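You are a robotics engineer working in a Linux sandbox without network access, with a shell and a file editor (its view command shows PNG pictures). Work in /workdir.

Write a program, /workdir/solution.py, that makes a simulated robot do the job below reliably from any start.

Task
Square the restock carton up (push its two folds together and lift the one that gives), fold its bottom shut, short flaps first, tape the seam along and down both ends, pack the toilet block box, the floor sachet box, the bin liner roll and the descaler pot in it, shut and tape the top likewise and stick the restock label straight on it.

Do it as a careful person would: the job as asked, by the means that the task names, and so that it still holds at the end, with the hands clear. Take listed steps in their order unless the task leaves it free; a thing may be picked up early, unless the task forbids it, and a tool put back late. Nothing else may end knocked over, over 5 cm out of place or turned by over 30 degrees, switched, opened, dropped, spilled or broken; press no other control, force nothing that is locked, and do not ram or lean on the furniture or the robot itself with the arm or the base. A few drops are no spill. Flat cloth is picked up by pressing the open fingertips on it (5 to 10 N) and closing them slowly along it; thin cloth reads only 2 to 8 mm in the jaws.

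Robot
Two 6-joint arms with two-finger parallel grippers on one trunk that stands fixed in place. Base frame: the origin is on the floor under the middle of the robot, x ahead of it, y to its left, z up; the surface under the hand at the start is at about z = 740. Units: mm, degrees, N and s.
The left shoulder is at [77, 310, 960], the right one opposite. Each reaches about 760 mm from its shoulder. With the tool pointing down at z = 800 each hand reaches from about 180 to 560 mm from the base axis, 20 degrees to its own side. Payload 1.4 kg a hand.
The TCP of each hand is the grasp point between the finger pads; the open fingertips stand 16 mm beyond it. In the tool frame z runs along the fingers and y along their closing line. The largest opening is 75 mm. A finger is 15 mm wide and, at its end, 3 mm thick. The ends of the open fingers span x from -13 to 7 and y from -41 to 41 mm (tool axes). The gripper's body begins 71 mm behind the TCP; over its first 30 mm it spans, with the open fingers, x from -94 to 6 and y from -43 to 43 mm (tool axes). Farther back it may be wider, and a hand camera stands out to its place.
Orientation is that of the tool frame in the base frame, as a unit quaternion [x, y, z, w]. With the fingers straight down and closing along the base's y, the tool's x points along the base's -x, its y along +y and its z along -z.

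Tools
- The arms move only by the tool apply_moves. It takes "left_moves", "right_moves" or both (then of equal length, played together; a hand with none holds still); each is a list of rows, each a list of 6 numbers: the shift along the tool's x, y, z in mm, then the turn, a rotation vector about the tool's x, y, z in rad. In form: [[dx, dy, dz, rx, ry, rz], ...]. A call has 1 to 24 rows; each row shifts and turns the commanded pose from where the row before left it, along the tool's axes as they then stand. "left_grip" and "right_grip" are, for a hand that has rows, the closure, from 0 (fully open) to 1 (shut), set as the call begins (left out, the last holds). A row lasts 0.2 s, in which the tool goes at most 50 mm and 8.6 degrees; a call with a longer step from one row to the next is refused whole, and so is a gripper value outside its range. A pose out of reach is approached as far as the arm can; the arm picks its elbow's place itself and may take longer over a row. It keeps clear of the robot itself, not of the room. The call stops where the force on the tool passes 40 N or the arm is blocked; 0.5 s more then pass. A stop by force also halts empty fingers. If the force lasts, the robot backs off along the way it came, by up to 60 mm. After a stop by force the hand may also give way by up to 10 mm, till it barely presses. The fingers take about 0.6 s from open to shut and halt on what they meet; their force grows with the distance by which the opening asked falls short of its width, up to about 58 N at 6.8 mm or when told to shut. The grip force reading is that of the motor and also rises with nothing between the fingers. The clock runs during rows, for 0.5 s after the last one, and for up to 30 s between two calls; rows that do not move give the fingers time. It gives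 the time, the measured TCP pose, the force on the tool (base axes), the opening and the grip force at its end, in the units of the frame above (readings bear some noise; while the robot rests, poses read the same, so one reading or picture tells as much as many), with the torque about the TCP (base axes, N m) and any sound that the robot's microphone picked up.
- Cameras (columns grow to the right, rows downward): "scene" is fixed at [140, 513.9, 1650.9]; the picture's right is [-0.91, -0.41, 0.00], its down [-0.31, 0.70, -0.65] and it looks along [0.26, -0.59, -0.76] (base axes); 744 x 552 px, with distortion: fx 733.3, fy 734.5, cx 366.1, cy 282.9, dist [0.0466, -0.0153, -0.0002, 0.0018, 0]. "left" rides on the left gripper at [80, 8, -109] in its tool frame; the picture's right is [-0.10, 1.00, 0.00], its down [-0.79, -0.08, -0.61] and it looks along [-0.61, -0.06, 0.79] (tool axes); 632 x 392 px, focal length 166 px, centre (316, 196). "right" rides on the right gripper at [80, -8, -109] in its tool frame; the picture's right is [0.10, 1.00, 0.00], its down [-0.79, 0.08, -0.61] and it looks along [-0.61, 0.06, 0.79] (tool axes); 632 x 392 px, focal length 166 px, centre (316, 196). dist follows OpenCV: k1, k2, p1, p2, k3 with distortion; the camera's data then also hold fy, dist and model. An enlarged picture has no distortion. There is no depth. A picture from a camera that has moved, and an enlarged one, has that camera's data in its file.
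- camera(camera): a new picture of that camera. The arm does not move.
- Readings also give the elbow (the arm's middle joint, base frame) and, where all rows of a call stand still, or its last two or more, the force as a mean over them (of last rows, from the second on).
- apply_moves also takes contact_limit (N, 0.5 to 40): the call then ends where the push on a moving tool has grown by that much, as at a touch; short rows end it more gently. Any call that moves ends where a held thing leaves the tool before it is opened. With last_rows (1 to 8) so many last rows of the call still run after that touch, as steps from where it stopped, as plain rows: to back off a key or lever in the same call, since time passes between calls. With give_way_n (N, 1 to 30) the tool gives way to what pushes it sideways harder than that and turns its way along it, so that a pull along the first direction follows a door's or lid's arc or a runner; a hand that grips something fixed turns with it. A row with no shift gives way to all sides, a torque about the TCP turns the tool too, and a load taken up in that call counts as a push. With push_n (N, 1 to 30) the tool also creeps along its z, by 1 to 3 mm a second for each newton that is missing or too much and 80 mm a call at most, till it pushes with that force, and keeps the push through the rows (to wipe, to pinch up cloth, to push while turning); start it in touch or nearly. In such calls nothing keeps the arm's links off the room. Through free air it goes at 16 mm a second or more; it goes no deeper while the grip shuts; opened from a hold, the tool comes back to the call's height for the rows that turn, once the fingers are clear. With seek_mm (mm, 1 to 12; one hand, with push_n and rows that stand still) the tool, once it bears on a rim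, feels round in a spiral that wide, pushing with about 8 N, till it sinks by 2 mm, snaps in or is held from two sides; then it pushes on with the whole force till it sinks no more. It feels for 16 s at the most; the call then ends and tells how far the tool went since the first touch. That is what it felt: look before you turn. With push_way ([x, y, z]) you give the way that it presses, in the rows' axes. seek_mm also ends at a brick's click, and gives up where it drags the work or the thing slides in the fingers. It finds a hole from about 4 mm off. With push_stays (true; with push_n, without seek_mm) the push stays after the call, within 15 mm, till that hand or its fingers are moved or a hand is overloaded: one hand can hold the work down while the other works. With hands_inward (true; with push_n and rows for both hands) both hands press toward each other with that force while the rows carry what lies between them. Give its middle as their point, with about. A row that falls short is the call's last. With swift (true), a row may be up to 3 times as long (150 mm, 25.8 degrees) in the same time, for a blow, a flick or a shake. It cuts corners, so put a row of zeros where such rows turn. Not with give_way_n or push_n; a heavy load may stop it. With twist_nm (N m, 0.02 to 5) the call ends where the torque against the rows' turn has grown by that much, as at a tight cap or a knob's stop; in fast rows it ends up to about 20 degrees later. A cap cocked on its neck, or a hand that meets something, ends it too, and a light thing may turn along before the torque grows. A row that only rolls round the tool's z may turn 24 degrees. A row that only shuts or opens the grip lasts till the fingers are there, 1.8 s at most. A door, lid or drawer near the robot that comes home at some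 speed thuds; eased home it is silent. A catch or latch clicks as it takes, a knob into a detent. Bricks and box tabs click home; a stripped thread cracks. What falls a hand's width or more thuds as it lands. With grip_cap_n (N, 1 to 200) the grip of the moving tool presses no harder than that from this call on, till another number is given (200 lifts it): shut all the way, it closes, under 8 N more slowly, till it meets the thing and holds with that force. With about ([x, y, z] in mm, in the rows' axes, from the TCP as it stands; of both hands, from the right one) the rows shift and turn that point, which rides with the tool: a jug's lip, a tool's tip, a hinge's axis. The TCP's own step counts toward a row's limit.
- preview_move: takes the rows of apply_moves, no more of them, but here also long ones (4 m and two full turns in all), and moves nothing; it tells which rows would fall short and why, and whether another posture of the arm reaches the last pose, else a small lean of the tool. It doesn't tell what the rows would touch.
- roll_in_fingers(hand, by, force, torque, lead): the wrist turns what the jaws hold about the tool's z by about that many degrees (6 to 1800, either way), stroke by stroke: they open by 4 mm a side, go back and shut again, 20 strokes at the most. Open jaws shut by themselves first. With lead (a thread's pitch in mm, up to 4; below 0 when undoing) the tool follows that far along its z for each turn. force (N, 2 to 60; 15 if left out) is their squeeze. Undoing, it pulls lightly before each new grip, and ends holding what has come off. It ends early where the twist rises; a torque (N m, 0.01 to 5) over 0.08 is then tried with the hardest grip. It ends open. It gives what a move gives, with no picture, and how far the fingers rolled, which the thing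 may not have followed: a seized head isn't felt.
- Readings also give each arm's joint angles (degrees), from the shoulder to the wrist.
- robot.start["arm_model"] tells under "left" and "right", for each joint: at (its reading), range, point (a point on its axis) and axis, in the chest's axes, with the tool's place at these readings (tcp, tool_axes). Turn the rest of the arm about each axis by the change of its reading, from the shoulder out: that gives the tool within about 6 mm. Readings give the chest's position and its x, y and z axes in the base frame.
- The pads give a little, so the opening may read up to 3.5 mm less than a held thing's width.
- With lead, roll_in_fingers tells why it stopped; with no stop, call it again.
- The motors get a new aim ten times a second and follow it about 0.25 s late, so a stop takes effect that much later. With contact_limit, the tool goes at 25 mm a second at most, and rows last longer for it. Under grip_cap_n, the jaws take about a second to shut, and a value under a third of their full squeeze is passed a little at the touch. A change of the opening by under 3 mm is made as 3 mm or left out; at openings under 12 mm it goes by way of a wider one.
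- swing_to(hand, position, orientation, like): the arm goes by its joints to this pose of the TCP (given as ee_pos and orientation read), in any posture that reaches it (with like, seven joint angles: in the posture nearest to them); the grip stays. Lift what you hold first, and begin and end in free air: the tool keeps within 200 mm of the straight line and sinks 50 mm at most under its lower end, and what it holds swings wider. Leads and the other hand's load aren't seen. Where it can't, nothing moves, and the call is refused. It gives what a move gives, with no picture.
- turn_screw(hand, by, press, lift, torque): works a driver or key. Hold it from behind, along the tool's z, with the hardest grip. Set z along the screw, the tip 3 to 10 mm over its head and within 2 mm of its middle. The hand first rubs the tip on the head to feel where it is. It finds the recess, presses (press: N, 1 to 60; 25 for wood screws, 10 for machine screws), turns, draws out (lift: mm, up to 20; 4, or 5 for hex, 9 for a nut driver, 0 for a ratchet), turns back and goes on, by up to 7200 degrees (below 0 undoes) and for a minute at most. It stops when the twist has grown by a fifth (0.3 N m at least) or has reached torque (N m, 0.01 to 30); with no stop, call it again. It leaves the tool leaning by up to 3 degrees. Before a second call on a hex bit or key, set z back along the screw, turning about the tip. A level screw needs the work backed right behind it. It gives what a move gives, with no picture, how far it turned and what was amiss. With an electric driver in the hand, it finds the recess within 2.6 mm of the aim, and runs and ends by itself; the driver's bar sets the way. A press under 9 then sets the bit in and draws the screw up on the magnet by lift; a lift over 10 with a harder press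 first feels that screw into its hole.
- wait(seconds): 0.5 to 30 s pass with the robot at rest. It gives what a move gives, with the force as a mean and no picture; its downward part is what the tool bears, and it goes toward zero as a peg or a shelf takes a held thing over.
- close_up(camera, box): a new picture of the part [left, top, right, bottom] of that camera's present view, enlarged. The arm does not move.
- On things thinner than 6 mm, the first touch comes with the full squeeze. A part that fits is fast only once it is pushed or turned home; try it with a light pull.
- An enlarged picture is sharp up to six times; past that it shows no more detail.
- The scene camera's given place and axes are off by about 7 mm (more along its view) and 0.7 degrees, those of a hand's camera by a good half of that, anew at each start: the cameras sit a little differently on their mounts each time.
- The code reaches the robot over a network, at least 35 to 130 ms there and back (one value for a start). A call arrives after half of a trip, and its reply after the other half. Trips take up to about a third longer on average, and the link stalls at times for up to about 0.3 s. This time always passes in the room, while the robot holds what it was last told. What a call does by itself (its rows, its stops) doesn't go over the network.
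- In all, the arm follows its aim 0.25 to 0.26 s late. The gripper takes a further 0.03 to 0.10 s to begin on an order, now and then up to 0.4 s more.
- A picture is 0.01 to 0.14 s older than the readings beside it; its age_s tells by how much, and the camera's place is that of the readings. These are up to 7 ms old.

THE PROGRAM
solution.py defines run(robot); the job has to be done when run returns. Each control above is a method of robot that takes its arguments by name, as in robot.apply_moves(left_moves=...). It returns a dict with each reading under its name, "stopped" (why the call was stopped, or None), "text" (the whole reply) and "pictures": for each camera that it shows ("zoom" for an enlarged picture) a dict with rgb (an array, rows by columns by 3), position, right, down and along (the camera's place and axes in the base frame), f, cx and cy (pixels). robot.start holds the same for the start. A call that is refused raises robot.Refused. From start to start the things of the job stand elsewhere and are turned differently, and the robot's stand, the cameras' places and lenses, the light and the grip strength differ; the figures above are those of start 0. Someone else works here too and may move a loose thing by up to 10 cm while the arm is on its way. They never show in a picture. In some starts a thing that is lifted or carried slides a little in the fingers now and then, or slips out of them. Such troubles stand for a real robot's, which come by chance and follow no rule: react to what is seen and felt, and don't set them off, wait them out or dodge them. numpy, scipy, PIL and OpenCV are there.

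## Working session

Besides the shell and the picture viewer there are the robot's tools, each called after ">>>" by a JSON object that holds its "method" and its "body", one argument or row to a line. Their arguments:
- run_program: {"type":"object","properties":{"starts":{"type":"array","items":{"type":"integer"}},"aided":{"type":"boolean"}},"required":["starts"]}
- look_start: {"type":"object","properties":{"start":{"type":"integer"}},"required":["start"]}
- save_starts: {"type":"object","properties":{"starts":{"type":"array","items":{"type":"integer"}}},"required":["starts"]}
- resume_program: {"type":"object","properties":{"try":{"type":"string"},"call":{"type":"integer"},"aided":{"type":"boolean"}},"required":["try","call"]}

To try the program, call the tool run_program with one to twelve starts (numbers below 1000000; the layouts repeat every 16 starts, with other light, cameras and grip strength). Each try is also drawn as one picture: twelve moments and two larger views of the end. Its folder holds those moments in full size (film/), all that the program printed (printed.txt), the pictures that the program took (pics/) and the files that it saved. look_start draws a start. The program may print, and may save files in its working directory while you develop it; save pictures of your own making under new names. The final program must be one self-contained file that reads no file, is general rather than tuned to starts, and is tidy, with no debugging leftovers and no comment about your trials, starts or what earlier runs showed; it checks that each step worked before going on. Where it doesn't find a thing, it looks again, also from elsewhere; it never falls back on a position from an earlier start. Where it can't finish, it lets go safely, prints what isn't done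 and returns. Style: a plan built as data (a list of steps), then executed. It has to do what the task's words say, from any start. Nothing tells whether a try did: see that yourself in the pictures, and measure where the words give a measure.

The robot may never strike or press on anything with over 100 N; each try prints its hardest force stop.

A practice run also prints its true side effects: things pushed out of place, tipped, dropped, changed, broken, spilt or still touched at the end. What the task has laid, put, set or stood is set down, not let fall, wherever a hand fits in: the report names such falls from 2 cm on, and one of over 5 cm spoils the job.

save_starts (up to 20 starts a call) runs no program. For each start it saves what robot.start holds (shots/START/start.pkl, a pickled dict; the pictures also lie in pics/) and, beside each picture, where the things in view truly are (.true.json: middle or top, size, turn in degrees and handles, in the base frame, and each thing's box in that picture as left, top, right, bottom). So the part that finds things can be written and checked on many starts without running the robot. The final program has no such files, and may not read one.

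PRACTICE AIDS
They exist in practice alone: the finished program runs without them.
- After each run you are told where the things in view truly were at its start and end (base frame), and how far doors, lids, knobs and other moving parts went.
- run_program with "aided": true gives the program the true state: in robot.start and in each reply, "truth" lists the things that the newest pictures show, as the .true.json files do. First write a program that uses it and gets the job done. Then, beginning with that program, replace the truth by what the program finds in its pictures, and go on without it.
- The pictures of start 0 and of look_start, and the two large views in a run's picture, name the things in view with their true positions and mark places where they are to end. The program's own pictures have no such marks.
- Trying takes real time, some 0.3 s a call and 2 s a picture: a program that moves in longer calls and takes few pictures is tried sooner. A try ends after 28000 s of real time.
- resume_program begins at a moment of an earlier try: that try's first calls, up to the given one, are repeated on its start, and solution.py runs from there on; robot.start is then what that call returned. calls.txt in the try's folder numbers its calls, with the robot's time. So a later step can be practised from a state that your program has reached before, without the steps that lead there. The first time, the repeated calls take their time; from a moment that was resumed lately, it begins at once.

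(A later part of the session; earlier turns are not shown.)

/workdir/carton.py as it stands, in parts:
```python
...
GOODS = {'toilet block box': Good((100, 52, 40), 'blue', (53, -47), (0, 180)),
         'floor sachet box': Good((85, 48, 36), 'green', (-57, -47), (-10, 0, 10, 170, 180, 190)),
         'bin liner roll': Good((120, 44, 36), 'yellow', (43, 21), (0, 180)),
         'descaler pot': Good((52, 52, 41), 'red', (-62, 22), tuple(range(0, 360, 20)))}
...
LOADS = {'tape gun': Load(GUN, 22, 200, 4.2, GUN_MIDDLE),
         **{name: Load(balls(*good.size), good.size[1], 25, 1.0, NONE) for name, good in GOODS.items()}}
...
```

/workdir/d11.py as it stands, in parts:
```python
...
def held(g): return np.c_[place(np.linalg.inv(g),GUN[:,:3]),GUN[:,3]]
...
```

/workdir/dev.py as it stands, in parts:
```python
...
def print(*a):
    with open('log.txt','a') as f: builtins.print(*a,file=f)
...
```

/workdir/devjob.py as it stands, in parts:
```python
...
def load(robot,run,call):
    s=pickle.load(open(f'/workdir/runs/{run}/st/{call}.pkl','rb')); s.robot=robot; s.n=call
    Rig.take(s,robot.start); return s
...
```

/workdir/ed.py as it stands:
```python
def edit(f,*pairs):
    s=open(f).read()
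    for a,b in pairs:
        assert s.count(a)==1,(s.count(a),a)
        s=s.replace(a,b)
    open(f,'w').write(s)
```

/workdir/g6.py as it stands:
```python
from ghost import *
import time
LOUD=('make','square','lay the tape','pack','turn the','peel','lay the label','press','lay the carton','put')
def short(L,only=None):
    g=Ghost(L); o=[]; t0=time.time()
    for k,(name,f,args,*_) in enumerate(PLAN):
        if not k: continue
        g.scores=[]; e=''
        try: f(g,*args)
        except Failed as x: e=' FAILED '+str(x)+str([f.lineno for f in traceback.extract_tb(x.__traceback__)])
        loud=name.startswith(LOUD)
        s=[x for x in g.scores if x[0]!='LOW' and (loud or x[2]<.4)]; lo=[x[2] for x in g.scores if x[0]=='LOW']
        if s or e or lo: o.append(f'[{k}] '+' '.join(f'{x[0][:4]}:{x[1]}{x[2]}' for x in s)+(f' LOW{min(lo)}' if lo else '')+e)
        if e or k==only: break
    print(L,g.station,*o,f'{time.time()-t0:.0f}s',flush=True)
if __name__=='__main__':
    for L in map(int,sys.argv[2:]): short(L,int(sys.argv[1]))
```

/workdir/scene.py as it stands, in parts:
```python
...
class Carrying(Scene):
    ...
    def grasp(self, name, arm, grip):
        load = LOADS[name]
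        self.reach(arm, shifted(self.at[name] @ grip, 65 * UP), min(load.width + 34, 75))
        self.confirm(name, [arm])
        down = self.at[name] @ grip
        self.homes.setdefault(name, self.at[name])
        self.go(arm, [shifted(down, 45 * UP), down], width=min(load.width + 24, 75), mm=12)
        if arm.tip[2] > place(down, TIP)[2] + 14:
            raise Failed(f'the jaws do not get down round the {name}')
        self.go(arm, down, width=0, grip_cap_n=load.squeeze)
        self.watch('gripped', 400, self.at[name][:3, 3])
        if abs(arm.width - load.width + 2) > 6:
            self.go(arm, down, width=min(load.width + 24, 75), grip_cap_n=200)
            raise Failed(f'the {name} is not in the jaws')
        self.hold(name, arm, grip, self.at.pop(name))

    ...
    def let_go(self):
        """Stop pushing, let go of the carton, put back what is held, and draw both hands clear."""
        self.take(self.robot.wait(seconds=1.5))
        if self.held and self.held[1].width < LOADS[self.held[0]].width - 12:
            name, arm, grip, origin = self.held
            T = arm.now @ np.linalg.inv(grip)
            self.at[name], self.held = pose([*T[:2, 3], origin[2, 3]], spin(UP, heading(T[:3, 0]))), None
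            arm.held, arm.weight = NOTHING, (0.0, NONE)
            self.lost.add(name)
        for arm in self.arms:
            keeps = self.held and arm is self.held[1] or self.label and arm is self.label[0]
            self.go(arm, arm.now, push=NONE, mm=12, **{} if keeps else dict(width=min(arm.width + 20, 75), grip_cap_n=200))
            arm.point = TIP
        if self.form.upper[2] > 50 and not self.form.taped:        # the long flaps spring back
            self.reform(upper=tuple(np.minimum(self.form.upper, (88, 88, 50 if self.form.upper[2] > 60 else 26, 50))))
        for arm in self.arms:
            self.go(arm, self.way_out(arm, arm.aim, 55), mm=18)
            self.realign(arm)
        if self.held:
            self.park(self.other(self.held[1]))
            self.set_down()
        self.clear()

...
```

```bash
cd /workdir && grep -H "left the tool" runs/0[5-7]*/printed.txt runs/0[5-7]*/log.txt 2>/dev/null | cut -c1-150 | awk '!s[$0]++' | head -40; grep -n "slips\|slipped" core.py sight.py scene.py job.py | head -20; sed -n '/    def tape(self)/,/^class Job/p' job.py; sed -n '/def gun_seat/,/def roll/p' job.py
```

```text
runs/060_start2/printed.txt:Could not tape the bottom: the robot stopped: stopped in row 5 (right hand): the held thing left the tool; the commanded p
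runs/078_start100/printed.txt:Could not spread the long bottom flaps: the robot stopped: stopped in row 3 (right hand): the held thing left the tool; 
runs/078_start101/printed.txt:Could not pack the bin liner roll: the robot stopped: stopped in row 5 (right hand): the held thing left the tool; the c
runs/078_start102/printed.txt:Could not pack the floor sachet box: the robot stopped: stopped in row 5 (left hand): the held thing left the tool; the 
runs/078_start105/printed.txt:Could not put the tape gun back: the robot stopped: stopped in row 5 (right hand): the held thing left the tool; the com
runs/078_start97/printed.txt:Could not lay the carton on its side: the robot stopped: stopped in row 2 (right hand): the held thing left the tool; the
runs/078_start98/printed.txt:Could not pack the toilet block box: the robot stopped: stopped in row 5 (right hand): the held thing left the tool; the 
runs/060_start2/log.txt:  >> 141 255.7 ['stopped in row 5 (right hand): the held thing left the tool; the commanded pose is now the measured one']
runs/060_start2/log.txt:!!!!! TROUBLE Failed('the robot stopped: stopped in row 5 (right hand): the held thing left the tool; the commanded pose is no
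runs/062_start14/log.txt:  >> 257 531.1 ['stopped in row 3 (right hand): the held thing left the tool; the commanded pose is now the measured one']
runs/062_start14/log.txt:PRINT Could not pack the toilet block box: the robot stopped: stopped in row 3 (right hand): the held thing left the tool; th
runs/062_start14/log.txt:!!!!! TROUBLE Failed('the robot stopped: stopped in row 3 (right hand): the held thing left the tool; the commanded pose is n
runs/062_start14/log.txt:  >> 287 586.1 ['stopped in row 3 (left hand): the held thing left the tool; the commanded pose is now the measured one']
runs/062_start14/log.txt:PRINT Could not pack the floor sachet box: the robot stopped: stopped in row 3 (left hand): the held thing left the tool; the
runs/062_start14/log.txt:!!!!! TROUBLE Failed('the robot stopped: stopped in row 3 (left hand): the held thing left the tool; the commanded pose is no
runs/062_start9/log.txt:  >> 257 495.9 ['stopped in row 3 (right hand): the held thing left the tool; the commanded pose is now the measured one']
runs/062_start9/log.txt:PRINT Could not pack the toilet block box: the robot stopped: stopped in row 3 (right hand): the held thing left the tool; the
runs/062_start9/log.txt:!!!!! TROUBLE Failed('the robot stopped: stopped in row 3 (right hand): the held thing left the tool; the commanded pose is no
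runs/064_start0/log.txt:  >> 166 319.7 ['stopped in row 10 (left hand): the held thing left the tool; the commanded pose is now the measured one']
runs/064_start0/log.txt:PRINT Could not bend the near bottom flap over them: the robot stopped: stopped in row 10 (left hand): the held thing left the
runs/064_start0/log.txt:!!!!! TROUBLE Failed('the robot stopped: stopped in row 10 (left hand): the held thing left the tool; the commanded pose is no
runs/064_start0/log.txt:ing left the tool; the commanded pose is now the measured one
runs/064_start1/log.txt:  >> 98 187.9 ['stopped in row 18 (right hand): the held thing left the tool; the commanded pose is now the measured one']
runs/064_start1/log.txt:PRINT Could not square the carton up: the robot stopped: stopped in row 18 (right hand): the held thing left the tool; the com
runs/064_start1/log.txt:!!!!! TROUBLE Failed('the robot stopped: stopped in row 18 (right hand): the held thing left the tool; the commanded pose is n
runs/064_start12/log.txt:  >> 157 287.6 ['stopped in row 11 (left hand): the held thing left the tool; the commanded pose is now the measured one']
runs/064_start12/log.txt:PRINT Could not fold the left bottom flap in: the robot stopped: stopped in row 11 (left hand): the held thing left the tool;
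runs/064_start12/log.txt:!!!!! TROUBLE Failed('the robot stopped: stopped in row 11 (left hand): the held thing left the tool; the commanded pose is n
runs/064_start14/log.txt:  >> 170 353.9 ['stopped in row 18 (left hand): the held thing left the tool; the commanded pose is now the measured one']
runs/064_start14/log.txt:PRINT Could not fold the right bottom flap in: the robot stopped: stopped in row 18 (left hand): the held thing left the tool
runs/064_start14/log.txt:!!!!! TROUBLE Failed('the robot stopped: stopped in row 18 (left hand): the held thing left the tool; the commanded pose is n
runs/064_start14/log.txt:ing left the tool; the commanded pose is now the measured one
runs/070_start14/log.txt:  >> 389 838.8 ['stopped in row 4 (right hand): the held thing left the tool; the commanded pose is now the measured one']
runs/070_start14/log.txt:PRINT Could not pack the toilet block box: the robot stopped: stopped in row 4 (right hand): the held thing left the tool; th
runs/070_start14/log.txt:!!!!! TROUBLE Failed('the robot stopped: stopped in row 4 (right hand): the held thing left the tool; the commanded pose is n
runs/070_start14/log.txt:  >> 483 1018.8 ['stopped in row 1 (right hand): the held thing left the tool; the commanded pose is now the measured one']
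runs/070_start14/log.txt:PRINT Could not pack the bin liner roll: the robot stopped: stopped in row 1 (right hand): the held thing left the tool; the 
runs/070_start14/log.txt:!!!!! TROUBLE Failed('the robot stopped: stopped in row 1 (right hand): the held thing left the tool; the commanded pose is n
runs/070_start14/log.txt:pped: stopped in row 1 (right hand): the held thing left the tool; the commanded pose is now the measured one
runs/074_start63/log.txt:  >> 295 619.1 ['stopped in row 2 (left hand): the held thing left the tool; the commanded pose is now the measured one']
scene.py:11:        self.form, self.maybe, self.attempt, self.slips = Form(), [], 0, 0     # maybe: other poses and forms that the carton may be in
job.py:32:                raise Failed('the carton has slipped from between the hands')
job.py:198:                self.slips += 1
job.py:199:                raise Failed('a fingertip has slipped off its fold')
job.py:215:        for rise in np.array([7.5, 8.5, 6.5, 9.2]) - 0.8 * (self.slips % 3):
job.py:578:            where = view.pixels(GUN_RING, self.right.now @ np.linalg.inv(slipped(seats)))
job.py:587:        """Allow for how far the tape gun has slipped since it sat as at first. Returns by how much it has turned."""
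job.py:590:        self.hold(name, arm, slipped(slip * (np.abs(slip) > [3, 0, 1.5])), origin)
    def tape(self):
        """Roll one strip up the near end wall, along the seam and down the far end wall, and cut it there."""
        left, right, box, seat = self.left, self.right, self.box, self.take_gun()
        self.roll(box, [(-135, -66, 80, 0, 0), (-133, -66, 80, 5, 0)], 15)
        frame = box @ pose([place(np.linalg.inv(box), right.working)[0] + 133, 0, 0])
        near = self.roll(frame, [(-133, -7, 80, 5, -0.8)], 15)
        if not near:
            raise Failed('the tape does not take on the end wall')
        self.roll(frame, [(-135, -7, 80, 0, 0), (-141, 0, 82, 0, 0), (-139, 20, 85, 0, 0), (-128, 28, 88, 0, 0), (-111, 28, 90, 0, 0)], 15)
        self.follow_gun(seat)
        along = self.roll(frame, [(-111, 14, 90, 0, 1), (-111, 11, 90, 0, 7)], 12)
        frame = frame @ pose([0, 0, place(np.linalg.inv(box), right.working)[2] - TOP - 11])
        along += self.roll(frame, [(-60, 11, 92, 0.5, 7)], 12) + self.roll(frame, [(2, 11, 95, 0.5, 7)], 12)
        self.hold_aside()
        self.follow_gun(seat)
        along += self.roll(frame, [(112, 11, 128, 0.5, 7)], 8)
        self.roll(frame, [(112, 12, 130, 0, 0), (120, 24, 134, 0, 0), (140, 20, 140, 0, 0), (150, 2, 148, 0, 0), (148, -16, 155, 0, 0)], 12, 3)
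        far = self.roll(frame, [(136, -16, 155, 0, 0), (134, -16, 155, -4.5, 0)], 15, 3)
        frame = frame @ pose([place(np.linalg.inv(frame), right.working)[0] - 134, 0, 0])
        far += self.roll(frame, [(134, -66, 155, -4.5, 0.5)], 15, 3)
        self.note('rips', near, along, far)
        for lean in (130, 122, 114):
            self.roll(frame, [(max(136, 122 + 12 * cos(lean) + 28.6 * sin(lean)), -64, lean, -4.5, 0)], 15)
            if 'snap' in self.heard:
                break
        self.roll(frame, [(140, -62, lean, 0, 0), (160, -50, 125, 0, 0), (165, 35, 115, 0, 0)], 5)
        self.go(left, left.aim, push=NONE)
        self.go(left, shifted(left.aim, 40 * UP), mm=10)
        self.reform(taped=True)
        self.watch('taped')
        self.park(left)
        self.follow_gun(seat)
        self.set_down()
        views = self.look('carton', 40, 15)
        self.watch('taped2', 400)
        seam = self.shows(views, place(self.box, dotted(rectangle(-115, 115, -8, 8, TOP), 10)[0]), 'orange')
        self.note('seam', seam)
        if seam < 0.6 or not along or not far:
            raise Failed('the tape does not cover the seam and both ends')


class Job(Closing):
    def gun_seat(self):
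        """How the tape gun sits between the pads, going by the dark ring on its roll."""
        view, seat = self.snap(self.right, (66, 0, 566, 310)), np.zeros(3)
        ring = cv2.morphologyEx(np.log(view.rgb[..., 0] + np.float32(6)), cv2.MORPH_BLACKHAT, np.ones((11, 11))).clip(0, 1)
        for mm, counts in ((1.5, (16, 3, 26)), (0.6, (4, 4, 4)), (0.2, (5, 5, 5))):
            seats = seat + np.transpose(grid(*[np.arange(-n, n + 1) * mm for n in counts])) * [1, 1, 0.64]
            where = view.pixels(GUN_RING, self.right.now @ np.linalg.inv(slipped(seats)))
            fits = sample(cv2.GaussianBlur(ring, (0, 0), 0.7 + 1.5 * mm), where).mean(1)
            seat = seats[fits.argmax()]
        self.note('seat', seat, fits.max())
        if fits.max() < 0.3:
            raise Failed('the tape gun does not sit right in the jaws')
        return seat

    def follow_gun(self, first):
        """Allow for how far the tape gun has slipped since it sat as at first. Returns by how much it has turned."""
        name, arm, grip, origin = self.held
        slip = (self.gun_seat() - first) * [1, 0, 1]
        self.hold(name, arm, slipped(slip * (np.abs(slip) > [3, 0, 1.5])), origin)
        arm.point = place(np.linalg.inv(self.held[2]), NONE)
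        if not np.allclose(grip, self.held[2]):
            self.go(arm, arm.aim @ np.linalg.inv(grip) @ self.held[2], mm=7, deg=3)
        return abs(slip[2])

    def take_gun(self):
        """Bring the tape gun before the near end wall; if it turns in the jaws on the way, take it anew. Returns how it sat."""
        spots = []
        for allowed in (8, 8, 14):
            self.grasp('tape gun', self.right, TAPING_GRIP)
            spots.append(self.held[3])
            self.held = *self.held[:3], spots[0]
            seat = self.gun_seat()
            self.go(self.right, shifted(self.right.aim, 60 * UP), mm=15)
            self.reach(self.right, gun_pose(self.box, -165, -66, 80) @ TAPING_GRIP)
            if self.follow_gun(seat) < allowed:
                return seat
            self.set_down()
        raise Failed('the tape gun keeps turning in the jaws')

    def roll(self, frame, path, hold, cant=0):
```

```bash
cd /workdir && grep -n "^GOODS" -A6 carton.py && cat > e4.py <<'EOF'
from ed import edit
edit('scene.py',
("""        if abs(arm.width - load.width + 2) > 6:
""","""        widths = GOODS[name].size[1:] if name in GOODS and self.attempt else [load.width]      # it may have fallen on its side
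        if all(abs(arm.width - width + 2) > 6 for width in widths):
"""),
("""        if self.held and self.held[1].width < LOADS[self.held[0]].width - 12:
""","""        if self.held and self.held[1].width < (10 if self.held[0] == 'tape gun' else min(GOODS[self.held[0]].size) - 12):
"""))
EOF
python3 e4.py; OMP_NUM_THREADS=1 python3 g6.py 99 4 2>&1 | cut -c1-400; python3 build.py && cp final.py solution.py && cd /tmp && python3 -c "
import importlib.util,sys
s=importlib.util.spec_from_file_location('s','/workdir/solution.py'); m=importlib.util.module_from_spec(s); s.loader.exec_module(m); print(len(m.PLAN),m.run)"; cd /workdir; wc solution.py; python3 -m pyflakes solution.py 2>/dev/null | head; diff final_v1.py solution.py
```

```text
108:GOODS = {'toilet block box': Good((100, 52, 40), 'blue', (53, -47), (0, 180)),
109-         'floor sachet box': Good((85, 48, 36), 'green', (-57, -47), (-10, 0, 10, 170, 180, 190)),
110-         'bin liner roll': Good((120, 44, 36), 'yellow', (43, 21), (0, 180)),
111-         'descaler pot': Good((52, 52, 41), 'red', (-62, 22), tuple(range(0, 360, 20)))}
112-
113-
114-class Load(NamedTuple):
4 [ 440. -130.] [1] carr:f0.75 [2] squa:b0.95 [4] carr:t1.0 [9] hold:l0.31 [12] shov:b0.58 turn:l1.04 turn:r0.64 [15] carr:t0.92 pack:t1.07 [16] pack:f0.95 [17] carr:d0.77 carr:b0.74 pack:b0.86 [18] pack:d0.86 [24] hold:l0.31 [27] carr:t0.6 [28] shov:b0.6 [29] labe:l0.86 [30] dab:r1.42 [31] dab:l1.81 dab:r2.0 27s
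2404 lines 133401 chars; longest 153 over 140: 14
33 <function run at 0x7fec544e9800>
  2403  16918 133401 solution.py
925c925
< def gun_grip(along, lean, flip):
---
> def gun_grip(along, lean, flip, cant=0):
927c927
<     return pose([along, HANDLE[1], 0], axes([sin(lean), 0, -cos(lean)], [flip, 0, 0]))
---
>     return pose([along, HANDLE[1], 0], spin([1, 0, 0], cant) @ axes([sin(lean), 0, -cos(lean)], [flip, 0, 0]))
970a971,978
> def postures(name, T, fallen):
>     """The ways in which a good may lie about T: flat or, if it has fallen, with one end up on something."""
>     length, width, height = GOODS[name].size
>     pitch = np.array([0, -18, 18, -34, 34] if fallen and length > width else [0])
>     heights = TABLE + (height * cos(pitch) + length * np.abs(sin(pitch))) / 2
>     return pose(np.c_[np.tile(T[:2, 3], (len(pitch), 1)), heights], spin(UP, heading(T[:3, 0])) @ spin([0, 1, 0], pitch))
> 
> 
1082,1083c1090,1093
<             fits = [(*MODELS[name].fit(views, self.at[name], reach, swing * (name != 'descaler pot'), others + self.shape()), self.form)]
<         T, (colours, edges), _, form = max(fits, key=lambda fit: fit[2] - max(82 - fit[3].corner, 0) / 300)
---
>             fallen = name in self.lost or abs(self.at[name][2, 0]) > 0.1
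>             guesses = postures(name, self.at[name], fallen) if name in GOODS and np.max(reach) > 100 else [self.at[name]]
>             fits = [(*MODELS[name].fit(views, T, reach, swing * (name != 'descaler pot'), others + self.shape()), self.form) for T in guesses]
>         T, (colours, edges), _, form = max(fits, key=lambda fit: fit[2] - max(82 - fit[3].corner, 0) / 300 - (abs(fit[0][2, 0]) > 0.1) / 15)
1274,1275c1284,1285
<             lean, flip = grid(np.arange(15, 51, 7), [1, -1])
<             return np.array([gun_grip(-200, *pair) for pair in zip(lean, flip)]), -lean / 300
---
>             lean, flip, cant = grid(np.arange(15, 51, 7), [1, -1], [0, -15, 15])
>             return np.array([gun_grip(-200, *way) for way in zip(lean, flip, cant)]), -lean / 300 - np.abs(cant) / 12.5
1293c1303,1304
<         spots = pose(np.c_[x, y, 0 * x + self.at[name][2, 3]], spin(UP, turn))[np.hypot(x - 60, np.abs(y) - 300) < 660]
---
>         height = TABLE + GOODS[name].size[2] / 2 if name in GOODS else self.at[name][2, 3]
>         spots = pose(np.c_[x, y, 0 * x + height], spin(UP, turn))[np.hypot(x - 60, np.abs(y) - 300) < 660]
1329c1340,1341
<         if abs(arm.width - load.width + 2) > 6:
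---
>         widths = GOODS[name].size[1:] if name in GOODS and self.attempt else [load.width]      # it may have fallen on its side
>         if all(abs(arm.width - width + 2) > 6 for width in widths):
1371c1383
<         if score <= 0:
---
>         if score <= -min(self.attempt, 5) / 16:     # after failures, make do with less clearance
1465c1477
<                 if detour[0] < score + 0.05:
---
>                 if score > 0 and detour[0] < score + 0.05:
1517,1519c1529,1535
<         name = 'tape gun'
<         if np.linalg.norm(place(self.at[name], GUN[:, :3]) - place(self.gun_home, GUN[:, :3]), axis=1).max() > 25:
<             self.carry(name, *self.transfer(name, self.gun_home[None], np.ones(1), [self.right]))
---
>         """Lay the tape gun where it was found, or as close to there as the hand reaches."""
>         name, home = 'tape gun', self.gun_home
>         x, y, turn = grid(*[np.arange(-28, 29, 14)] * 2, np.arange(-18, 19, 6))
>         spots = np.r_[[self.at[name]], home @ pose(GUN_MIDDLE + np.c_[x, y, 0 * x], spin(UP, turn), GUN_MIDDLE)]
>         off = np.linalg.norm(place(spots, GUN[:, :3]) - place(home, GUN[:, :3]), axis=-1).max(1)
>         if off[0] > (45 if self.attempt else 25):
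>             self.carry(name, *self.transfer(name, spots[1:], 0.6 - off[1:] / 100, [self.right]))
1528c1544
<         if self.held and self.held[1].width < LOADS[self.held[0]].width - 12:
---
>         if self.held and self.held[1].width < (10 if self.held[0] == 'tape gun' else min(GOODS[self.held[0]].size) - 12):
1591,1592c1607,1608
<     def clamp(self, tracks, ways, force, width=0):
<         """Take the carton between the hands, lead it along their tracks and let it go."""
---
>     def clamp(self, tracks, ways, force, width=0, stride=1):
>         """Take the carton between the hands, lead it along their tracks, `stride` poses at a go, and let it go."""
1601c1617
<         for k in range(2, len(tracks[left]) - 2):
---
>         for k in (2, *np.arange(3, len(tracks[left]) - 2).reshape(-1, stride)):
1871c1887
<         start, form, axis = self.box @ pose(NONE, spin([1, 0, 0], 180)), Form(lower=SHUT), np.array([0, -56, 9])
---
>         start, form, axis = self.box @ pose(NONE, spin([1, 0, 0], 180)), Form(lower=SHUT), np.array([0, (-56, -51, -60)[self.attempt % 3], 9])
1888c1904,1905
<         self.clamp(tracks, ways, 10, 74)
---
>         force, stride = ((10, 3), (8.5, 1))[self.attempt % 2]
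>         self.clamp(tracks, ways, force, 74, stride)
1932,1933c1949,1950
<         along, skew, flip = grid([-45, -22, 0, 22], np.arange(-20, 61, 10), [1, -1])
<         jaws = pose(np.c_[0 * along, along, 0 * along + 63], spin([1, 0, 0], skew) @ axes(-UP, np.outer(flip, [0, 1, 0])))
---
>         along, skew, flip = grid(np.arange(-67, 22, 11), np.arange(-20, 49, 4), [1, -1])      # more skew brings the palm onto the flap
>         jaws = pose(np.c_[0 * along, along, 0 * along + 66], spin([1, 0, 0], skew) @ axes(-UP, np.outer(flip, [0, 1, 0])))
1937c1954
<         k = np.argmax(np.where(scores > 0, scores.clip(None, 1.2) - np.abs(along) / 120 - np.abs(skew) / 300, scores - 9))
---
>         k = np.argmax(np.where(scores > 0, scores.clip(None, 1) - np.abs(along) / 120 - np.abs(skew) / 300, scores - 9))
2329a2347
>     vital: bool = True  # whether the later steps depend on it
2353c2371
<         Step('put the tape gun back', Job.return_gun),
---
>         Step('put the tape gun back', Job.return_gun, vital=False),
2359c2377
< TRIES = 5
---
> TRIES = 7
2363c2381
<     failures = [0] * len(PLAN)
---
>     failures, undone = [0] * len(PLAN), []
2365c2383
<         what, action, args, back = PLAN[k]
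---
>         what, action, args, back, vital = PLAN[k]
2375,2379c2393,2399
<             if failures[k] == TRIES:
<                 print('Not done: ' + '; '.join(later.what for later in PLAN[k:]) + '.')
<                 return
<             k = k - back if 'carton' in job.at else min(k, 1)
<     print('The job is done.')
---
>             if failures[k] < TRIES:
>                 k = k - back if 'carton' in job.at else min(k, 1)
>             else:
>                 given_up = PLAN[k:None if vital else k + 1]
>                 undone += [later.what for later in given_up]
>                 k += len(given_up)
>     print('Not done: ' + '; '.join(undone) + '.' if undone else 'The job is done.')
```

>>> {"method": "run_program", "body": {
  "starts": [108,109,110,111,112,113,114,115,116,117,118,119],
  "aided": false
}}

```text
start 108: the program ran to its end; ended at 1323 s after 635 calls; force stops 0; side effects: none; picture: runs/080_start108/film.png
truly, at the start (base frame, mm): toilet block box middle [375.0, -35.0, 760.0], turned -2.0 degrees; restock carton inside top [425.0, -235.0, 828.0], turned -90.0 degrees; floor sachet box middle [507.0, -65.0, 758.0], turned 15.0 degrees; bin liner roll middle [332.0, 86.0, 758.0], turned 68.0 degrees; descaler pot middle [549.0, 46.0, 760.0], turned 6.0 degrees; restock label middle [645.0, 15.0, 815.0], turned -90.0 degrees; restock carton left bottom flap middle [380.0, -200.0, 749.0], turned to 0.0 degrees (shut 90.0, open 0.0); restock carton front bottom flap middle [376.0, -235.0, 742.0], turned to 0.0 degrees (shut 90.0, open 0.0); restock carton left wall middle [470.0, -200.0, 749.0], turned to 2.0 degrees (shut 90.0, open 0.0); restock carton back bottom flap middle [376.0, -405.0, 752.0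], turned to 0.0 degrees (shut 90.0, open 0.0); restock carton right bottom flap middle [380.0, -440.0, 745.0], turned to -0.0 degrees (shut 90.0, open 0.0); restock carton back wall middle [470.0, -405.0, 752.0], turned to 178.0 degrees (shut 90.0, open 0.0); restock carton left top flap middle [560.0, -200.0, 749.0], turned to 0.0 degrees (shut 90.0, open 0.0); restock carton front top flap middle [564.0, -235.0, 742.0], turned to 0.0 degrees (shut 90.0, open 0.0); restock carton right wall middle [470.0, -440.0, 745.0], turned to 2.0 degrees (shut 90.0, open 0.0); restock carton back top flap middle [564.0, -405.0, 752.0], turned to 0.0 degrees (shut 90.0, open 0.0)
truly, at the end (base frame, mm): restock carton middle [505.0, -113.0, 792.0], turned -85.0 degrees; toilet block box middle [452.0, -63.0, 767.0], turned 100.0 degrees; restock carton inside top [419.0, -120.0, 748.0], turned -85.0 degrees; floor sachet box middle [468.0, -186.0, 765.0], turned -72.0 degrees; bin liner roll middle [391.0, -94.0, 765.0], turned 97.0 degrees; descaler pot middle [400.0, -186.0, 768.0], turned -55.0 degrees; restock label middle [407.0, -133.0, 845.0], turned -84.0 degrees; restock carton right wall middle [429.0, -245.0, 792.0], turned to 87.9 degrees (shut 90.0, open 0.0); restock carton right top flap middle [424.0, -202.0, 839.0], turned to 89.8 degrees (shut 90.0, open 0.0); restock carton back top flap middle [376.0, -130.0, 843.0], turned to 90.1 degrees (shut 90.0, open 0.0); restock carton back wall middle [333.0, -134.0, 792.0], turned to 92.1 degrees (shut 90.0, open 0.0); red tape gun middle [499.0, -674.0, 769.0], turned 10.0 degrees; restock carton front top flap middle [462.0, -117.0, 843.0], turned to 90.1 degrees (shut 90.0, open 0.0); restock carton back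 bottom flap middle [376.0, -130.0, 742.0], turned to 90.0 degrees (shut 90.0, open 0.0); tip board middle [-10.0, 665.0, 749.0], turned 0.0 degrees
truly, parts that move: restock carton left bottom flap turns from 90 (shut) to 0 (open) degrees: 0 at the start, 0 to 131.4 on the way, 89.7 at the end; restock carton front bottom flap turns from 90 (shut) to 0 (open) degrees: 0 at the start, -44.1 to 90.3 on the way, 90 at the end; restock carton left wall turns from 90 (shut) to 0 (open) degrees: 2 at the start, 2 to 135 on the way, 87.9 at the end; restock carton back bottom flap turns from 90 (shut) to 0 (open) degrees: 0 at the start, -43.6 to 90.2 on the way, 90 at the end; restock carton right bottom flap turns from 90 (shut) to 0 (open) degrees: -0 at the start, -0 to 135.1 on the way, 89.7 at the end; restock carton back wall turns from 90 (shut) to 0 (open) degrees: 178 at the start, 45 to 178 on the way, 92.1 at the end; restock carton left top flap turns from 90 (shut) to 0 (open) degrees: 0 at the start, 0 to 126.3 on the way, 89.8 at the end; restock carton front top flap turns from 90 (shut) to 0 (open) degrees: 0 at the start, -40.2 to 90.2 on the way, 90.1 at the end
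0 s: find the things
56 s: make room for the carton
176 s: square the carton up
236 s: stand it bottom up
269 s: lay the tape gun ready
291 s: spread the long bottom flaps
321 s: fold the short bottom flaps in
359 s: bend the near bottom flap over them
404 s: shut the near bottom flap
425 s: bend the far bottom flap
449 s: shut the far bottom flap
465 s: tape the bottom
577 s: lay the carton on its side
638 s: stand it on its bottom
677 s: spread the long top flaps
712 s: pack the toilet block box
751 s: pack the floor sachet box
785 s: pack the bin liner roll
878 s: pack the descaler pot
922 s: lay the tape gun ready
922 s: spread the long top flaps
922 s: fold the short top flaps in
948 s: bend the near top flap over them
989 s: shut the near top flap
1006 s: bend the far top flap
1027 s: shut the far top flap
1045 s: tape the top
1157 s: put the tape gun back
1175 s: turn the carton for the label
1205 s: peel the label off
1235 s: lay the label on the carton
1264 s: press the label down
1319 s: draw the hands clear
The job is done.

start 109: the program ran to its end; ended at 1288 s after 593 calls; force stops 0; side effects: none; picture: runs/080_start109/film.png
truly, at the start (base frame, mm): toilet block box middle [413.0, 52.0, 760.0], turned -89.0 degrees; restock carton inside top [425.0, -135.0, 828.0], turned -90.0 degrees; floor sachet box middle [512.0, 168.0, 758.0], turned -58.0 degrees; bin liner roll middle [341.0, 87.0, 758.0], turned -95.0 degrees; descaler pot middle [394.0, 235.0, 760.0], turned 109.0 degrees; restock label middle [645.0, 115.0, 815.0], turned -90.0 degrees; restock carton left bottom flap middle [380.0, -100.0, 749.0], turned to 0.0 degrees (shut 90.0, open 0.0); restock carton front bottom flap middle [376.0, -135.0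, 742.0], turned to 0.0 degrees (shut 90.0, open 0.0); restock carton left wall middle [470.0, -100.0, 749.0], turned to 2.0 degrees (shut 90.0, open 0.0); restock carton back bottom flap middle [376.0, -305.0, 752.0], turned to 0.0 degrees (shut 90.0, open 0.0); restock carton right bottom flap middle [380.0, -340.0, 745.0], turned to -0.0 degrees (shut 90.0, open 0.0); restock carton back wall middle [470.0, -305.0, 752.0], turned to 178.0 degrees (shut 90.0, open 0.0); restock carton left top flap middle [560.0, -100.0, 749.0], turned to 0.0 degrees (shut 90.0, open 0.0); restock carton front top flap middle [564.0, -135.0, 742.0], turned to 0.0 degrees (shut 90.0, open 0.0); restock carton right wall middle [470.0, -340.0, 745.0], turned to 2.0 degrees (shut 90.0, open 0.0); restock carton back top flap middle [564.0, -305.0, 752.0], turned to 0.0 degrees (shut 90.0, open 0.0)
truly, at the end (base frame, mm): restock carton middle [534.0, -113.0, 792.0], turned -83.0 degrees; toilet block box middle [482.0, -81.0, 767.0], turned 104.0 degrees; restock carton inside top [448.0, -123.0, 748.0], turned -83.0 degrees; bin liner roll middle [418.0, -91.0, 765.0], turned -82.0 degrees; descaler pot middle [441.0, -178.0, 768.0], turned 26.0 degrees; restock label middle [437.0, -123.0, 845.0], turned -83.0 degrees; restock carton right wall middle [462.0, -247.0, 792.0], turned to 87.7 degrees (shut 90.0, open 0.0); restock carton right top flap middle [456.0, -204.0, 839.0], turned to 89.7 degrees (shut 90.0, open 0.0); red tape gun middle [498.0, -575.0, 769.0], turned 10.0 degrees; restock carton back top flap middle [405.0, -134.0, 843.0], turned to 89.8 degrees (shut 90.0, open 0.0); restock carton back wall middle [362.0, -139.0, 792.0], turned to 92.3 degrees (shut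 90.0, open 0.0); restock carton front top flap middle [491.0, -118.0, 843.0], turned to 89.8 degrees (shut 90.0, open 0.0); restock carton back bottom flap middle [405.0, -134.0, 742.0], turned to 90.0 degrees (shut 90.0, open 0.0)
truly, parts that move: restock carton left bottom flap turns from 90 (shut) to 0 (open) degrees: 0 at the start, 0 to 132 on the way, 89.7 at the end; restock carton front bottom flap turns from 90 (shut) to 0 (open) degrees: 0 at the start, -44.4 to 90.3 on the way, 90 at the end; restock carton left wall turns from 90 (shut) to 0 (open) degrees: 2 at the start, 2 to 135 on the way, 87.7 at the end; restock carton back bottom flap turns from 90 (shut) to 0 (open) degrees: 0 at the start, -39 to 90 on the way, 90 at the end; restock carton right bottom flap turns from 90 (shut) to 0 (open) degrees: -0 at the start, -0 to 134.3 on the way, 89.7 at the end; restock carton back wall turns from 90 (shut) to 0 (open) degrees: 178 at the start, 45 to 178 on the way, 92.3 at the end; restock carton left top flap turns from 90 (shut) to 0 (open) degrees: 0 at the start, 0 to 126.3 on the way, 89.7 at the end; restock carton front top flap turns from 90 (shut) to 0 (open) degrees: 0 at the start, -33.9 to 89.8 on the way, 89.8 at the end
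0 s: find the things
56 s: make room for the carton
148 s: square the carton up
214 s: stand it bottom up
256 s: lay the tape gun ready
278 s: spread the long bottom flaps
310 s: fold the short bottom flaps in
352 s: bend the near bottom flap over them
394 s: shut the near bottom flap
416 s: bend the far bottom flap
438 s: shut the far bottom flap
454 s: tape the bottom
558 s: lay the carton on its side
618 s: stand it on its bottom
661 s: spread the long top flaps
698 s: pack the toilet block box
747 s: pack the floor sachet box
794 s: pack the bin liner roll
842 s: pack the descaler pot
885 s: lay the tape gun ready
885 s: spread the long top flaps
885 s: fold the short top flaps in
910 s: bend the near top flap over them
952 s: shut the near top flap
969 s: bend the far top flap
991 s: shut the far top flap
1010 s: tape the top
1116 s: put the tape gun back
1138 s: turn the carton for the label
1165 s: peel the label off
1185 s: lay the label on the carton
Could not lay the label on the carton: the robot stopped: a pose was out of reach.
1240 s: lay the label on the carton
1240 s: press the label down
1283 s: draw the hands clear
The job is done.

start 110: the program ran to its end; ended at 1290 s after 578 calls; force stops 0; side effects: none; picture: runs/080_start110/film.png
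truly, at the start (base frame, mm): restock carton middle [373.0, -67.0, 742.0], turned -66.0 degrees; toilet block box middle [300.0, 134.0, 760.0], turned -165.0 degrees; restock carton inside top [332.0, -85.0, 828.0], turned -66.0 degrees; floor sachet box middle [419.0, 158.0, 758.0], turned -141.0 degrees; bin liner roll middle [518.0, 317.0, 758.0], turned 11.0 degrees; descaler pot middle [269.0, 247.0, 760.0], turned -105.0 degrees; restock label middle [583.0, 125.0, 815.0], turned -106.0 degrees; restock carton left bottom flap middle [277.0, -71.0, 749.0], turned to 0.0 degrees (shut 90.0, open 0.0); restock carton front bottom flap middle [287.0, -105.0, 742.0], turned to 0.0 degrees (shut 90.0, open 0.0); restock carton left wall middle [359.0, -35.0, 749.0], turned to 2.0 degrees (shut 90.0, open 0.0); restock carton back bottom flap middle [356.0, -260.0, 752.0], turned to 0.0 degrees (shut 90.0, open 0.0); restock carton back wall middle [442.0, -222.0, 752.0], turned to 178.0 degrees (shut 90.0, open 0.0); restock carton left top flap middle [441.0, 2.0, 749.0], turned to 0.0 degrees (shut 90.0, open 0.0); restock carton front top flap middle [459.0, -29.0, 742.0], turned to 0.0 degrees (shut 90.0, open 0.0); restock carton back top flap middle [528.0, -184.0, 752.0], turned to 0.0 degrees (shut 90.0, open 0.0); label feeder middle [608.0, 118.0, 777.0], turned -106.0 degrees
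truly, at the end (base frame, mm): restock carton middle [585.0, -112.0, 792.0], turned -85.0 degrees; toilet block box middle [533.0, -77.0, 767.0], turned -84.0 degrees; restock carton inside top [498.0, -120.0, 748.0], turned -85.0 degrees; floor sachet box middle [550.0, -183.0, 765.0], turned -74.0 degrees; bin liner roll middle [467.0, -82.0, 765.0], turned -83.0 degrees; descaler pot middle [488.0, -187.0, 768.0], turned -124.0 degrees; restock label middle [487.0, -129.0, 845.0], turned -85.0 degrees; red tape gun middle [426.0, -468.0, 769.0], turned 32.0 degrees; restock carton right wall middle [509.0, -244.0, 792.0], turned to 87.9 degrees (shut 90.0, open 0.0); restock carton right top flap middle [504.0, -201.0, 839.0], turned to 89.7 degrees (shut 90.0, open 0.0); restock carton back top flap middle [455.0, -130.0, 843.0], turned to 89.9 degrees (shut 90.0, open 0.0); restock carton back wall middle [412.0, -133.0, 792.0], turned to 92.1 degrees (shut 90.0, open 0.0); restock carton back bottom flap middle [455.0, -130.0, 742.0], turned to 90.0 degrees (shut 90.0, open 0.0); restock carton front top flap middle [542.0, -116.0, 843.0], turned to 89.8 degrees (shut 90.0, open 0.0)
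truly, parts that move: restock carton left bottom flap turns from 90 (shut) to 0 (open) degrees: 0 at the start, 0 to 131.6 on the way, 89.7 at the end; restock carton front bottom flap turns from 90 (shut) to 0 (open) degrees: 0 at the start, -43.3 to 90.3 on the way, 90 at the end; restock carton left wall turns from 90 (shut) to 0 (open) degrees: 2 at the start, 2 to 135 on the way, 87.9 at the end; restock carton back bottom flap turns from 90 (shut) to 0 (open) degrees: 0 at the start, -38.5 to 90.3 on the way, 90 at the end; restock carton back wall turns from 90 (shut) to 0 (open) degrees: 178 at the start, 45 to 178 on the way, 92.1 at the end; restock carton left top flap turns from 90 (shut) to 0 (open) degrees: 0 at the start, 0 to 126.2 on the way, 89.7 at the end; restock carton front top flap turns from 90 (shut) to 0 (open) degrees: 0 at the start, -35.8 to 89.8 on the way, 89.8 at the end; restock carton back top flap turns from 90 (shut) to 0 (open) degrees: 0 at the start, -43.3 to 90.3 on the way, 89.9 at the end
0 s: find the things
57 s: make room for the carton
143 s: square the carton up
240 s: stand it bottom up
274 s: lay the tape gun ready
274 s: spread the long bottom flaps
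315 s: fold the short bottom flaps in
357 s: bend the near bottom flap over them
400 s: shut the near bottom flap
423 s: bend the far bottom flap
446 s: shut the far bottom flap
463 s: tape the bottom
565 s: lay the carton on its side
622 s: stand it on its bottom
663 s: spread the long top flaps
697 s: pack the toilet block box
742 s: pack the floor sachet box
787 s: pack the bin liner roll
859 s: pack the descaler pot
902 s: lay the tape gun ready
902 s: spread the long top flaps
902 s: fold the short top flaps in
929 s: bend the near top flap over them
971 s: shut the near top flap
990 s: bend the far top flap
1013 s: shut the far top flap
1031 s: tape the top
1142 s: put the tape gun back
1142 s: turn the carton for the label
1172 s: peel the label off
1198 s: lay the label on the carton
1224 s: press the label down
1285 s: draw the hands clear
The job is done.

start 111: the program ran to its end; ended at 1259 s after 567 calls; force stops 0; side effects: none; picture: runs/080_start111/film.png
truly, at the start (base frame, mm): toilet block box middle [321.0, 54.0, 760.0], turned -54.0 degrees; restock carton inside top [459.0, -106.0, 828.0], turned -97.0 degrees; floor sachet box middle [338.0, 255.0, 758.0], turned -12.0 degrees; bin liner roll middle [325.0, 160.0, 758.0], turned -13.0 degrees; descaler pot middle [446.0, 122.0, 760.0], turned -168.0 degrees; restock label middle [634.0, 104.0, 815.0], turned -73.0 degrees; restock carton left bottom flap middle [419.0, -65.0, 749.0], turned to 0.0 degrees (shut 90.0, open 0.0); restock carton front bottom flap middle [410.0, -99.0, 742.0], turned to 0.0 degrees (shut 90.0, open 0.0); restock carton back bottom flap middle [388.0, -268.0, 752.0], turned to 0.0 degrees (shut 90.0, open 0.0); restock carton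 left wall middle [508.0, -77.0, 749.0], turned to 2.0 degrees (shut 90.0, open 0.0); restock carton right bottom flap middle [388.0, -303.0, 745.0], turned to -0.0 degrees (shut 90.0, open 0.0); restock carton back wall middle [481.0, -280.0, 752.0], turned to 178.0 degrees (shut 90.0, open 0.0); restock carton right wall middle [477.0, -315.0, 745.0], turned to 2.0 degrees (shut 90.0, open 0.0); label feeder middle [658.0, 112.0, 777.0], turned -73.0 degrees; restock carton left top flap middle [597.0, -88.0, 749.0], turned to 0.0 degrees (shut 90.0, open 0.0); restock carton front top flap middle [596.0, -124.0, 742.0], turned to 0.0 degrees (shut 90.0, open 0.0)
truly, at the end (base frame, mm): restock carton middle [515.0, -55.0, 792.0], turned -43.0 degrees; toilet block box middle [451.0, -60.0, 767.0], turned -36.0 degrees; restock carton inside top [455.0, -118.0, 748.0], turned -43.0 degrees; floor sachet box middle [532.0, -115.0, 765.0], turned -34.0 degrees; bin liner roll middle [408.0, -109.0, 765.0], turned 140.0 degrees; descaler pot middle [491.0, -168.0, 768.0], turned 168.0 degrees; restock label middle [444.0, -131.0, 845.0], turned -42.0 degrees; restock carton back wall middle [401.0, -186.0, 792.0], turned to 92.3 degrees (shut 90.0, open 0.0); restock carton back top flap middle [431.0, -155.0, 843.0], turned to 90.1 degrees (shut 90.0, open 0.0); red tape gun middle [522.0, -592.0, 769.0], turned 4.0 degrees; restock carton right top flap middle [514.0, -175.0, 839.0], turned to 89.9 degrees (shut 90.0, open 0.0); restock carton right wall middle [547.0, -204.0, 792.0], turned to 87.7 degrees (shut 90.0, open 0.0); restock carton back bottom flap middle [431.0, -155.0, 742.0], turned to 90.0 degrees (shut 90.0, open 0.0); restock carton left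 top flap middle [401.0, -66.0, 839.0], turned to 89.9 degrees (shut 90.0, open 0.0); restock carton front top flap middle [485.0, -86.0, 843.0], turned to 90.1 degrees (shut 90.0, open 0.0)
truly, parts that move: restock carton left bottom flap turns from 90 (shut) to 0 (open) degrees: 0 at the start, 0 to 134.4 on the way, 89.7 at the end; restock carton front bottom flap turns from 90 (shut) to 0 (open) degrees: 0 at the start, -43.9 to 90.3 on the way, 90 at the end; restock carton back bottom flap turns from 90 (shut) to 0 (open) degrees: 0 at the start, -31.1 to 90.3 on the way, 90 at the end; restock carton left wall turns from 90 (shut) to 0 (open) degrees: 2 at the start, 2 to 135 on the way, 87.7 at the end; restock carton right bottom flap turns from 90 (shut) to 0 (open) degrees: -0 at the start, -0 to 132.6 on the way, 89.7 at the end; restock carton back wall turns from 90 (shut) to 0 (open) degrees: 178 at the start, 45 to 178 on the way, 92.3 at the end; restock carton right wall turns from 90 (shut) to 0 (open) degrees: 2 at the start, 2 to 135 on the way, 87.7 at the end; restock carton left top flap turns from 90 (shut) to 0 (open) degrees: 0 at the start, 0 to 126.2 on the way, 89.9 at the end
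0 s: find the things
58 s: make room for the carton
128 s: square the carton up
191 s: stand it bottom up
223 s: lay the tape gun ready
244 s: spread the long bottom flaps
274 s: fold the short bottom flaps in
309 s: bend the near bottom flap over them
352 s: shut the near bottom flap
371 s: bend the far bottom flap
394 s: shut the far bottom flap
413 s: tape the bottom
519 s: lay the carton on its side
580 s: stand it on its bottom
619 s: spread the long top flaps
654 s: pack the toilet block box
726 s: pack the floor sachet box
776 s: pack the bin liner roll
844 s: pack the descaler pot
886 s: lay the tape gun ready
886 s: spread the long top flaps
886 s: fold the short top flaps in
914 s: bend the near top flap over them
954 s: shut the near top flap
978 s: bend the far top flap
1004 s: shut the far top flap
1022 s: tape the top
1132 s: put the tape gun back
1153 s: turn the carton for the label
1153 s: peel the label off
1170 s: lay the label on the carton
1198 s: press the label down
1254 s: draw the hands clear
The job is done.

start 112: the program ran to its end; ended at 1315 s after 593 calls; force stops 0; side effects: none; picture: runs/080_start112/film.png
truly, at the start (base frame, mm): toilet block box middle [415.0, 100.0, 760.0], turned 28.0 degrees; restock carton inside top [375.0, -135.0, 828.0], turned -90.0 degrees; floor sachet box middle [458.0, 237.0, 758.0], turned 58.0 degrees; bin liner roll middle [613.0, -26.0, 758.0], turned -118.0 degrees; descaler pot middle [323.0, 236.0, 760.0], turned -176.0 degrees; restock label middle [595.0, 115.0, 815.0], turned -90.0 degrees; restock carton left bottom flap middle [330.0, -100.0, 749.0], turned to 0.0 degrees (shut 90.0, open 0.0); restock carton front bottom flap middle [326.0, -135.0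, 742.0], turned to 0.0 degrees (shut 90.0, open 0.0); restock carton left wall middle [420.0, -100.0, 749.0], turned to 2.0 degrees (shut 90.0, open 0.0); restock carton back bottom flap middle [326.0, -305.0, 752.0], turned to 0.0 degrees (shut 90.0, open 0.0); restock carton back wall middle [420.0, -305.0, 752.0], turned to 178.0 degrees (shut 90.0, open 0.0); restock carton left top flap middle [510.0, -100.0, 749.0], turned to 0.0 degrees (shut 90.0, open 0.0); restock carton right bottom flap middle [330.0, -340.0, 745.0], turned to -0.0 degrees (shut 90.0, open 0.0); restock carton front top flap middle [514.0, -135.0, 742.0], turned to 0.0 degrees (shut 90.0, open 0.0); restock carton right wall middle [420.0, -340.0, 745.0], turned to 2.0 degrees (shut 90.0, open 0.0); label feeder middle [621.0, 115.0, 777.0], turned -90.0 degrees
truly, at the end (base frame, mm): restock carton middle [548.0, -107.0, 792.0], turned -81.0 degrees; toilet block box middle [494.0, -76.0, 767.0], turned 101.0 degrees; restock carton inside top [462.0, -122.0, 748.0], turned -81.0 degrees; floor sachet box middle [514.0, -170.0, 765.0], turned -70.0 degrees; bin liner roll middle [433.0, -95.0, 765.0], turned -79.0 degrees; descaler pot middle [449.0, -180.0, 768.0], turned 178.0 degrees; restock label middle [459.0, -128.0, 845.0], turned -82.0 degrees; red tape gun middle [448.0, -574.0, 769.0], turned 10.0 degrees; restock carton right top flap middle [474.0, -203.0, 839.0], turned to 89.7 degrees (shut 90.0, open 0.0); restock carton right wall middle [483.0, -245.0, 792.0], turned to 87.8 degrees (shut 90.0, open 0.0); restock carton back top flap middle [420.0, -135.0, 843.0], turned to 90.0 degrees (shut 90.0, open 0.0); restock carton back wall middle [378.0, -142.0, 792.0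], turned to 92.2 degrees (shut 90.0, open 0.0); restock carton front top flap middle [505.0, -114.0, 843.0], turned to 90.0 degrees (shut 90.0, open 0.0); restock carton back bottom flap middle [420.0, -135.0, 742.0], turned to 90.0 degrees (shut 90.0, open 0.0)
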